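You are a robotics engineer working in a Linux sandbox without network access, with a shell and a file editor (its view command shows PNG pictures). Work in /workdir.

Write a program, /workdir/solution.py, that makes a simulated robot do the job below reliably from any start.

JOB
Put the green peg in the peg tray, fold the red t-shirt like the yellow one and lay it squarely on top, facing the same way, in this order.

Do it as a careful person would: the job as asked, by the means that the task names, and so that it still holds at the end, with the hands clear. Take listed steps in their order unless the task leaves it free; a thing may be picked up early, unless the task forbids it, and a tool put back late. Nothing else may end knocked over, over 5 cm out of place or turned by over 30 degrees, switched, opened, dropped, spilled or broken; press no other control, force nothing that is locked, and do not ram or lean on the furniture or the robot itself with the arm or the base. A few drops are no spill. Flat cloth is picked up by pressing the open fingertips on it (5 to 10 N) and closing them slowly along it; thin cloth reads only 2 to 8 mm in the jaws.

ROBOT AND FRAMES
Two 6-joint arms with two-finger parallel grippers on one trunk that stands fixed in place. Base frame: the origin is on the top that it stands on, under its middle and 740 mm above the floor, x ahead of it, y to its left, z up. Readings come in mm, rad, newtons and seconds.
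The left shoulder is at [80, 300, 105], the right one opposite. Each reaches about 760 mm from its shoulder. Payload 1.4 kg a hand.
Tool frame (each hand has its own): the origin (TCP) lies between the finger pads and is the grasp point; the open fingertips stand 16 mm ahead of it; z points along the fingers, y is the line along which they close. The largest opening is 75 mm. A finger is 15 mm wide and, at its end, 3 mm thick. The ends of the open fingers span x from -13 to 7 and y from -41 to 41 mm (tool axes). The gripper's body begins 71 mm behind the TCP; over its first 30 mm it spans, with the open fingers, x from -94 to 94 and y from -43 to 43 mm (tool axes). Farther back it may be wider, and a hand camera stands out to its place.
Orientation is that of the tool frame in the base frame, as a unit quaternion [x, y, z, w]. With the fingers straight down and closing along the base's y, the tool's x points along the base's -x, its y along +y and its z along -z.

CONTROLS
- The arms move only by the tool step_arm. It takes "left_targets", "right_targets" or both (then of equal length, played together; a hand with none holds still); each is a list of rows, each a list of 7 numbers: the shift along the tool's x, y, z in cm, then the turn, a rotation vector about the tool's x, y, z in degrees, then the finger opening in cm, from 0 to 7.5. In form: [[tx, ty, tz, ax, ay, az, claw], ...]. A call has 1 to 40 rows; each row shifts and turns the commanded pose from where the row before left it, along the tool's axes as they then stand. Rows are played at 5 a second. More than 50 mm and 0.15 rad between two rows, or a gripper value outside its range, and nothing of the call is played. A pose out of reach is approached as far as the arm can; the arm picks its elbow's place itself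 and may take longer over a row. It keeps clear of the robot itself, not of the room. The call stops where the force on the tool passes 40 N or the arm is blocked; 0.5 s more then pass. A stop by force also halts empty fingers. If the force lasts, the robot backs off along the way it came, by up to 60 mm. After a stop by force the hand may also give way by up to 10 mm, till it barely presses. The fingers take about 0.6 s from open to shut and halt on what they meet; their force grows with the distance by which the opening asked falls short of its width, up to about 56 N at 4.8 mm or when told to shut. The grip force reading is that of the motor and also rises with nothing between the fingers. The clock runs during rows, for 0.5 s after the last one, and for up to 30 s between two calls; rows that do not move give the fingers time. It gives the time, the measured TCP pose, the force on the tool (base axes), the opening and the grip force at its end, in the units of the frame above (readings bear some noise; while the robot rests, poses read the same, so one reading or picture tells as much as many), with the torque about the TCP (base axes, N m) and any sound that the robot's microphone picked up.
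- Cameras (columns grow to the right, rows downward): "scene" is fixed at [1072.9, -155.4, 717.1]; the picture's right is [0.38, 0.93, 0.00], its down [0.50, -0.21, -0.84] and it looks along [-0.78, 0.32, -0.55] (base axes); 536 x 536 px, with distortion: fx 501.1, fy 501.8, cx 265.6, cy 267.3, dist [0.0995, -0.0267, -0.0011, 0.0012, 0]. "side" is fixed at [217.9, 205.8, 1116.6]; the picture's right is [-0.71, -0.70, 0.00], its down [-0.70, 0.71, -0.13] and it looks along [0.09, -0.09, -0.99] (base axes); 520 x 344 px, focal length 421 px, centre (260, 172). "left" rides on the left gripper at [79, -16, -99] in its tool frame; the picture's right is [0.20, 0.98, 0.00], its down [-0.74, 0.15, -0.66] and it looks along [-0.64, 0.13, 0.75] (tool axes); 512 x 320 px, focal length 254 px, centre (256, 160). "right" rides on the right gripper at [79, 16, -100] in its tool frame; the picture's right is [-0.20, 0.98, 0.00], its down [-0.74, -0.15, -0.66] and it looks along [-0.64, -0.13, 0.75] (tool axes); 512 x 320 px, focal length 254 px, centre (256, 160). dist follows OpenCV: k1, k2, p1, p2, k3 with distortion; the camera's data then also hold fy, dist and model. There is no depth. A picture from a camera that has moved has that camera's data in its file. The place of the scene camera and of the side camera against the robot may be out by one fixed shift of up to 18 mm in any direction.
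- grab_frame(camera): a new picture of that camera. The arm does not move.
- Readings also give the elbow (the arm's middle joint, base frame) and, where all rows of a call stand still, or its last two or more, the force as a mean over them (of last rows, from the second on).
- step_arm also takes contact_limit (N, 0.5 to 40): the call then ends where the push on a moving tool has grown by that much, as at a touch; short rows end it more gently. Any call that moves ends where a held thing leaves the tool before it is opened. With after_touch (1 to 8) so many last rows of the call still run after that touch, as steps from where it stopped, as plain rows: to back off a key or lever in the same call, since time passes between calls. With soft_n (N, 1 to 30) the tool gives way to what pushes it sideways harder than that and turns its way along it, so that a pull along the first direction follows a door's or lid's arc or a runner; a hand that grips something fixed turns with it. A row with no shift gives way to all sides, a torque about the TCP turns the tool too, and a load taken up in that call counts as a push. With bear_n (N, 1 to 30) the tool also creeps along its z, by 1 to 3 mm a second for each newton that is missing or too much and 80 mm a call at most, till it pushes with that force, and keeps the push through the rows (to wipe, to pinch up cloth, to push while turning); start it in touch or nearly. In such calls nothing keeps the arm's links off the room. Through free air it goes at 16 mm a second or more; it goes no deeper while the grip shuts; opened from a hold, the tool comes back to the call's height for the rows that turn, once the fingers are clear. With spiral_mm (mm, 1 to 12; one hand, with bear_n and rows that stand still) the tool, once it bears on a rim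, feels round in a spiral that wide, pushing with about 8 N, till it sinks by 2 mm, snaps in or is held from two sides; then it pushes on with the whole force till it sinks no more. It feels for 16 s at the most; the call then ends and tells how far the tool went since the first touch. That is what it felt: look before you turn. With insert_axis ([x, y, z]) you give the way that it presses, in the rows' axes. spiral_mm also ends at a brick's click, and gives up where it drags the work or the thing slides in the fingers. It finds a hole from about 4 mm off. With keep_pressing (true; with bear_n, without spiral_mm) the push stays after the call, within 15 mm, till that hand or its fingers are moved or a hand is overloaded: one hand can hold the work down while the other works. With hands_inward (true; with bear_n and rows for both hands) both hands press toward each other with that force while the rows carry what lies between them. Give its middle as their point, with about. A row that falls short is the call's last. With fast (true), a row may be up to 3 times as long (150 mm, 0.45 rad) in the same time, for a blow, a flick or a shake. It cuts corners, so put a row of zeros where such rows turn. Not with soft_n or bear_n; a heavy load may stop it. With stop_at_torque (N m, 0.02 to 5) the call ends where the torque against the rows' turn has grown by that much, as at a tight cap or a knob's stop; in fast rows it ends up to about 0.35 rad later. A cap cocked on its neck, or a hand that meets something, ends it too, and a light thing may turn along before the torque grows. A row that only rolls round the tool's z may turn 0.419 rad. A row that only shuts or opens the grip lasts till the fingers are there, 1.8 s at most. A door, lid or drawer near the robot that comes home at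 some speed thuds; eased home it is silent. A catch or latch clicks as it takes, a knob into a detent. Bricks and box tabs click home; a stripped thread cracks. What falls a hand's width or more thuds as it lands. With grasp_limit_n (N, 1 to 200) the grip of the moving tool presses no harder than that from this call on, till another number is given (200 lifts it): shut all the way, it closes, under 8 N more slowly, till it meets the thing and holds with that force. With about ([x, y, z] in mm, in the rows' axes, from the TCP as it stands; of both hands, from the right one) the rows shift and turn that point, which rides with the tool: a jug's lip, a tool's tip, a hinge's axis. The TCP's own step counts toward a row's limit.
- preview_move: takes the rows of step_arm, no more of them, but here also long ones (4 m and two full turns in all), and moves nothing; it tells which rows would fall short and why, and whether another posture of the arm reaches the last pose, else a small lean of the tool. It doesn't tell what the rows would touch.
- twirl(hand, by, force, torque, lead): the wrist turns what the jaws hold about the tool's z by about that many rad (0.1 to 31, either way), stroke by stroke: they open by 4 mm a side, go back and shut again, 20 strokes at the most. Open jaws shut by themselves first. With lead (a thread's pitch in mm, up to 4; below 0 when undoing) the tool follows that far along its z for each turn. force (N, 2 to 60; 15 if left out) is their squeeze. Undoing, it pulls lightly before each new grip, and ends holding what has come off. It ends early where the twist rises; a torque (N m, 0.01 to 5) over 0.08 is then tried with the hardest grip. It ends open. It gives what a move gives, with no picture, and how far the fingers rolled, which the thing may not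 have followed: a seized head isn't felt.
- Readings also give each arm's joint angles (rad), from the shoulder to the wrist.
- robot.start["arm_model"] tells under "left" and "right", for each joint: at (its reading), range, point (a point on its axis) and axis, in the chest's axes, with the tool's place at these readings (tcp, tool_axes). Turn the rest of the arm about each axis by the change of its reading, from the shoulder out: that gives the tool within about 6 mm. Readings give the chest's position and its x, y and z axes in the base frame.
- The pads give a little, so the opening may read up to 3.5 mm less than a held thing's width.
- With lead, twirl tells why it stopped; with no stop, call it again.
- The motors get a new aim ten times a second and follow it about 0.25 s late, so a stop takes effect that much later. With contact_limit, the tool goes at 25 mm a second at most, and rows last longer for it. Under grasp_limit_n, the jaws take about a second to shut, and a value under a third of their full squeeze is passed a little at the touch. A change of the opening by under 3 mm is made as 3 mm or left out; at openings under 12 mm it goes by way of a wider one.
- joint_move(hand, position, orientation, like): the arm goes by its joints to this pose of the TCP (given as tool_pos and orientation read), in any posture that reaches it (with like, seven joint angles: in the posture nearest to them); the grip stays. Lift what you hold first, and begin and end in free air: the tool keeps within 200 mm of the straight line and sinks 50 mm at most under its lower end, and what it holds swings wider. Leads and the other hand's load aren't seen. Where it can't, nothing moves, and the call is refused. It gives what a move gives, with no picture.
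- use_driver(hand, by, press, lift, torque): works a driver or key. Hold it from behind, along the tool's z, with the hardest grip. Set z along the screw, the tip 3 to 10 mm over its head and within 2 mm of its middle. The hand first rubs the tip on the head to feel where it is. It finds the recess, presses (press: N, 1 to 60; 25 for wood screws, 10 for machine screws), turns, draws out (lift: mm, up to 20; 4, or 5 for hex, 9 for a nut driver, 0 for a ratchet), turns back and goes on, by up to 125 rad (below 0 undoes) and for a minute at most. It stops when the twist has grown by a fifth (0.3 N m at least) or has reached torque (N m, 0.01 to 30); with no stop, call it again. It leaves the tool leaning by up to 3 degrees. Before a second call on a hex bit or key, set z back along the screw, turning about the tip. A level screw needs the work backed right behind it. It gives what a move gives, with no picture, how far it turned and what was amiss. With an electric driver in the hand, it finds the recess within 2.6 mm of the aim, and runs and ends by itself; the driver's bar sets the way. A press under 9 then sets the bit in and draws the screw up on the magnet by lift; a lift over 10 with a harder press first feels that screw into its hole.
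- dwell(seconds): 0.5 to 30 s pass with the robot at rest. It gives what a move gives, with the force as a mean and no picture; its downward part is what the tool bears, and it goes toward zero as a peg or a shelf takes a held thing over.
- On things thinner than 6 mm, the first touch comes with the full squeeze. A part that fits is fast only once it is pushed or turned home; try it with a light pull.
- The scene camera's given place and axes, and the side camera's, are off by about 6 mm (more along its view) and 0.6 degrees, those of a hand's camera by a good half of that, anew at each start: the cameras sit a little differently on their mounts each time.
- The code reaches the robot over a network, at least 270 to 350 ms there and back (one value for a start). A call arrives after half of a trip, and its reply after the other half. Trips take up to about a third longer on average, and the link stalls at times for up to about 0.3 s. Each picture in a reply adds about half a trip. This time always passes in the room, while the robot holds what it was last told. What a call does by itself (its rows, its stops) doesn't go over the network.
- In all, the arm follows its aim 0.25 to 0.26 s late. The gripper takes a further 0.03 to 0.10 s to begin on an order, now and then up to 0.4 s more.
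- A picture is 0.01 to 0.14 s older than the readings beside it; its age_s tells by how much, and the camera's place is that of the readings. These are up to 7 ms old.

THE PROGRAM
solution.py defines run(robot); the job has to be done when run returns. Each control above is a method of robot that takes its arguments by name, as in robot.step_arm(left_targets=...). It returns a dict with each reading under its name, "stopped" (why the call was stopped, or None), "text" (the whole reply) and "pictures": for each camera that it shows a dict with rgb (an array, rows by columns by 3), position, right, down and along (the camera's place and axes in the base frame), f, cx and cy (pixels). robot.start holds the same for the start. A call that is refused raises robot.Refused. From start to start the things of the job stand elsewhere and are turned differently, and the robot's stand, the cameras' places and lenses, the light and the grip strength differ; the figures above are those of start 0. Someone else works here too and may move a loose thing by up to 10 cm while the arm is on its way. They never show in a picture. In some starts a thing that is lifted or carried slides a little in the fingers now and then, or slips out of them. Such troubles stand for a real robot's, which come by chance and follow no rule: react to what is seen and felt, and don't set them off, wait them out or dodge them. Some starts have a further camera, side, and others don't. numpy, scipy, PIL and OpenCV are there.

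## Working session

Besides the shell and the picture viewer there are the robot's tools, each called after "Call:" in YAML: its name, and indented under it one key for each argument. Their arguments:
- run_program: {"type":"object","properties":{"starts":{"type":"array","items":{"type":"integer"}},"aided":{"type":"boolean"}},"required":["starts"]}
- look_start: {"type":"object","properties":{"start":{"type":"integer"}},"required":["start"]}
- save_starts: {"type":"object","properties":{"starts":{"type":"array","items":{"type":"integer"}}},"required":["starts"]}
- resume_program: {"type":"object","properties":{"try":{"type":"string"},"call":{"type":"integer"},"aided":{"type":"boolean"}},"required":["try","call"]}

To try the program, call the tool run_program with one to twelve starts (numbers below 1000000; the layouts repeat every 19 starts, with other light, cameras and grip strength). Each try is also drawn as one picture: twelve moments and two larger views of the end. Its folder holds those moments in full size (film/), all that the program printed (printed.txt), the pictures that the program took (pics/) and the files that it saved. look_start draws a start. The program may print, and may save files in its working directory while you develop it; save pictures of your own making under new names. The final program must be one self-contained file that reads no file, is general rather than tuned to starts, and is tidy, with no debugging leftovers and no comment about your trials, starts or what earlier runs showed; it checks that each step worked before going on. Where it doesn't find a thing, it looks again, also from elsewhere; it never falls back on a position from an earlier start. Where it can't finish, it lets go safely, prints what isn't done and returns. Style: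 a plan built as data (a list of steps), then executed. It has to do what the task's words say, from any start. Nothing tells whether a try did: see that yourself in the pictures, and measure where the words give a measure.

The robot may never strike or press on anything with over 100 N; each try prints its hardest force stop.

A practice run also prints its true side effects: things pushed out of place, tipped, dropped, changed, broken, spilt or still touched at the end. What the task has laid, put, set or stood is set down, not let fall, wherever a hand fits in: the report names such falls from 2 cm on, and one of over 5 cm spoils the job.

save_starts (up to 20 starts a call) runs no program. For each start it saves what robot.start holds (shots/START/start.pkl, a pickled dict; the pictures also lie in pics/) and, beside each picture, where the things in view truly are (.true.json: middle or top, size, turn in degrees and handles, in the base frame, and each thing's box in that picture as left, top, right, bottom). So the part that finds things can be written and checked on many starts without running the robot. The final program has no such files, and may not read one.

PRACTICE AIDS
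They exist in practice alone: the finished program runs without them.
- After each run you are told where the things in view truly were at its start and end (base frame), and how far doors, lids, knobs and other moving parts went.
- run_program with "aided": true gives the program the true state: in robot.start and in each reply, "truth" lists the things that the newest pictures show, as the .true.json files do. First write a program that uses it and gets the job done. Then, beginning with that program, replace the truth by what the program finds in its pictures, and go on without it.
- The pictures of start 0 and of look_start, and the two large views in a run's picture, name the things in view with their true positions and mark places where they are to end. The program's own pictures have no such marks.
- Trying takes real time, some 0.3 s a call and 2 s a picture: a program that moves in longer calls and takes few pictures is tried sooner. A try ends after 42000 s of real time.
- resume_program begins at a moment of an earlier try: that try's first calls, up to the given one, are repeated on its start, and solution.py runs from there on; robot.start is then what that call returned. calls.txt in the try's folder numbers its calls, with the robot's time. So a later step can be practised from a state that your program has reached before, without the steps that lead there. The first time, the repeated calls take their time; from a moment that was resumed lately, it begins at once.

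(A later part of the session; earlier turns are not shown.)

```bash
cd /workdir; cat dev/fake.py
```

```text
"""dry run of solution.py against a kinematic stand-in (no physics)"""
import sys,pickle,json,glob,os,numpy as np,importlib.util,time
from scipy.spatial.transform import Rotation as Rot
def loadsol():
    spec=importlib.util.spec_from_file_location('sol','/workdir/solution.py'); S=importlib.util.module_from_spec(spec); spec.loader.exec_module(S); return S
class Fake:
    class Refused(Exception): pass
    def __init__(s,n):
        s.start=pickle.load(open(f'/workdir/shots/{n}/start.pkl','rb'))
        T={}
        for f in glob.glob(f'/workdir/shots/{n}/pics/*.true.json'):
            for t in json.load(open(f))['things']: T[t['name'],'centre' in t]=t
        s.start['truth']=list(T.values()); s.r=dict(s.start); s.r['text']=''; s.n=0; s.shirt=T['red t-shirt',True]
    def step_arm(s,**k):
        r=dict(s.r); P={}
        for h in S.HANDS:
            if h+'_targets' in k:
                p=np.array(r[h+'_tool_pos']);R=Rot.from_quat(r[h+'_orientation']).as_matrix(); rows=k[h+'_targets']; assert len(rows)<=40; P[h]=[]
                for row in rows:
                    m=3 if k.get('fast') else 1
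                    assert np.linalg.norm(row[:3])<=5*m and np.radians(np.linalg.norm(row[3:6]))<=0.15*m,row
                    p=p+R@np.array(row[:3])*10; R=R@Rot.from_rotvec(np.radians(row[3:6])).as_matrix()
                    if S.margin(h,p,R)<0: S.print('LIMIT',h,p,S.inverse(h,p,R))
                    P[h].append(S.inverse(h,p,R))
                    b=S.chain(h,P[h][-1])[2][0]; c=(np.linalg.norm(b[:,:2],axis=1)-S.RADII).min()
                    if c<40: S.print('POLE',h,p,c)
                r[h+'_tool_pos']=p.tolist(); r[h+'_orientation']=Rot.from_matrix(R).as_quat().tolist(); r[h+'_opening']=max(3,row[6]*10)
        if len(P)==2:
            c=min(S.clearance(dict(zip(P,q))) for q in zip(*P.values()))
            if c<10: S.print('CLOSE',c)
        r['clock']+=0.85+0.2*len(rows); s.r=r; return r
    def grab_frame(s,camera):
        st=sys._getframe(1).f_locals.get('tag'); T=S.T
        sets={'A':([(438,-143,1),(400,-400,-50),(130,-400,-100),(130,-80,3)],(40,-350,1)),'B':([(455,-150,5),(455,-340,1),(170,-395,-20),(170,-230,5)],(45,-180,1)),'C':([(455,-150,5),(455,-200,5),(170,-130,9),(170,-230,5)],(45,-180,1))}
        if st in sets: s.shirt['own_corners']=[T(*p) for p in sets[st][0]]; s.shirt['neck']=T(*sets[st][1])
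        return s.start
    def preview_move(s,**k): return {'text':''}
    def dwell(s,seconds): return s.r
if __name__=='__main__':
    os.makedirs('/tmp/fk',exist_ok=True); os.chdir('/tmp/fk')
    for n in map(int,sys.argv[1:]):
        if os.path.exists('log.txt'): os.remove('log.txt')
        S=loadsol(); t=time.time(); f=Fake(n); S.run(f); print('start',n,'cpu',round(time.time()-t,1),'clock',round(f.r['clock'],1))
        print(''.join(l[:190].rstrip()+'\n' for l in open('log.txt') if not l.startswith(('     ','   truth','   SNAP'))))
```

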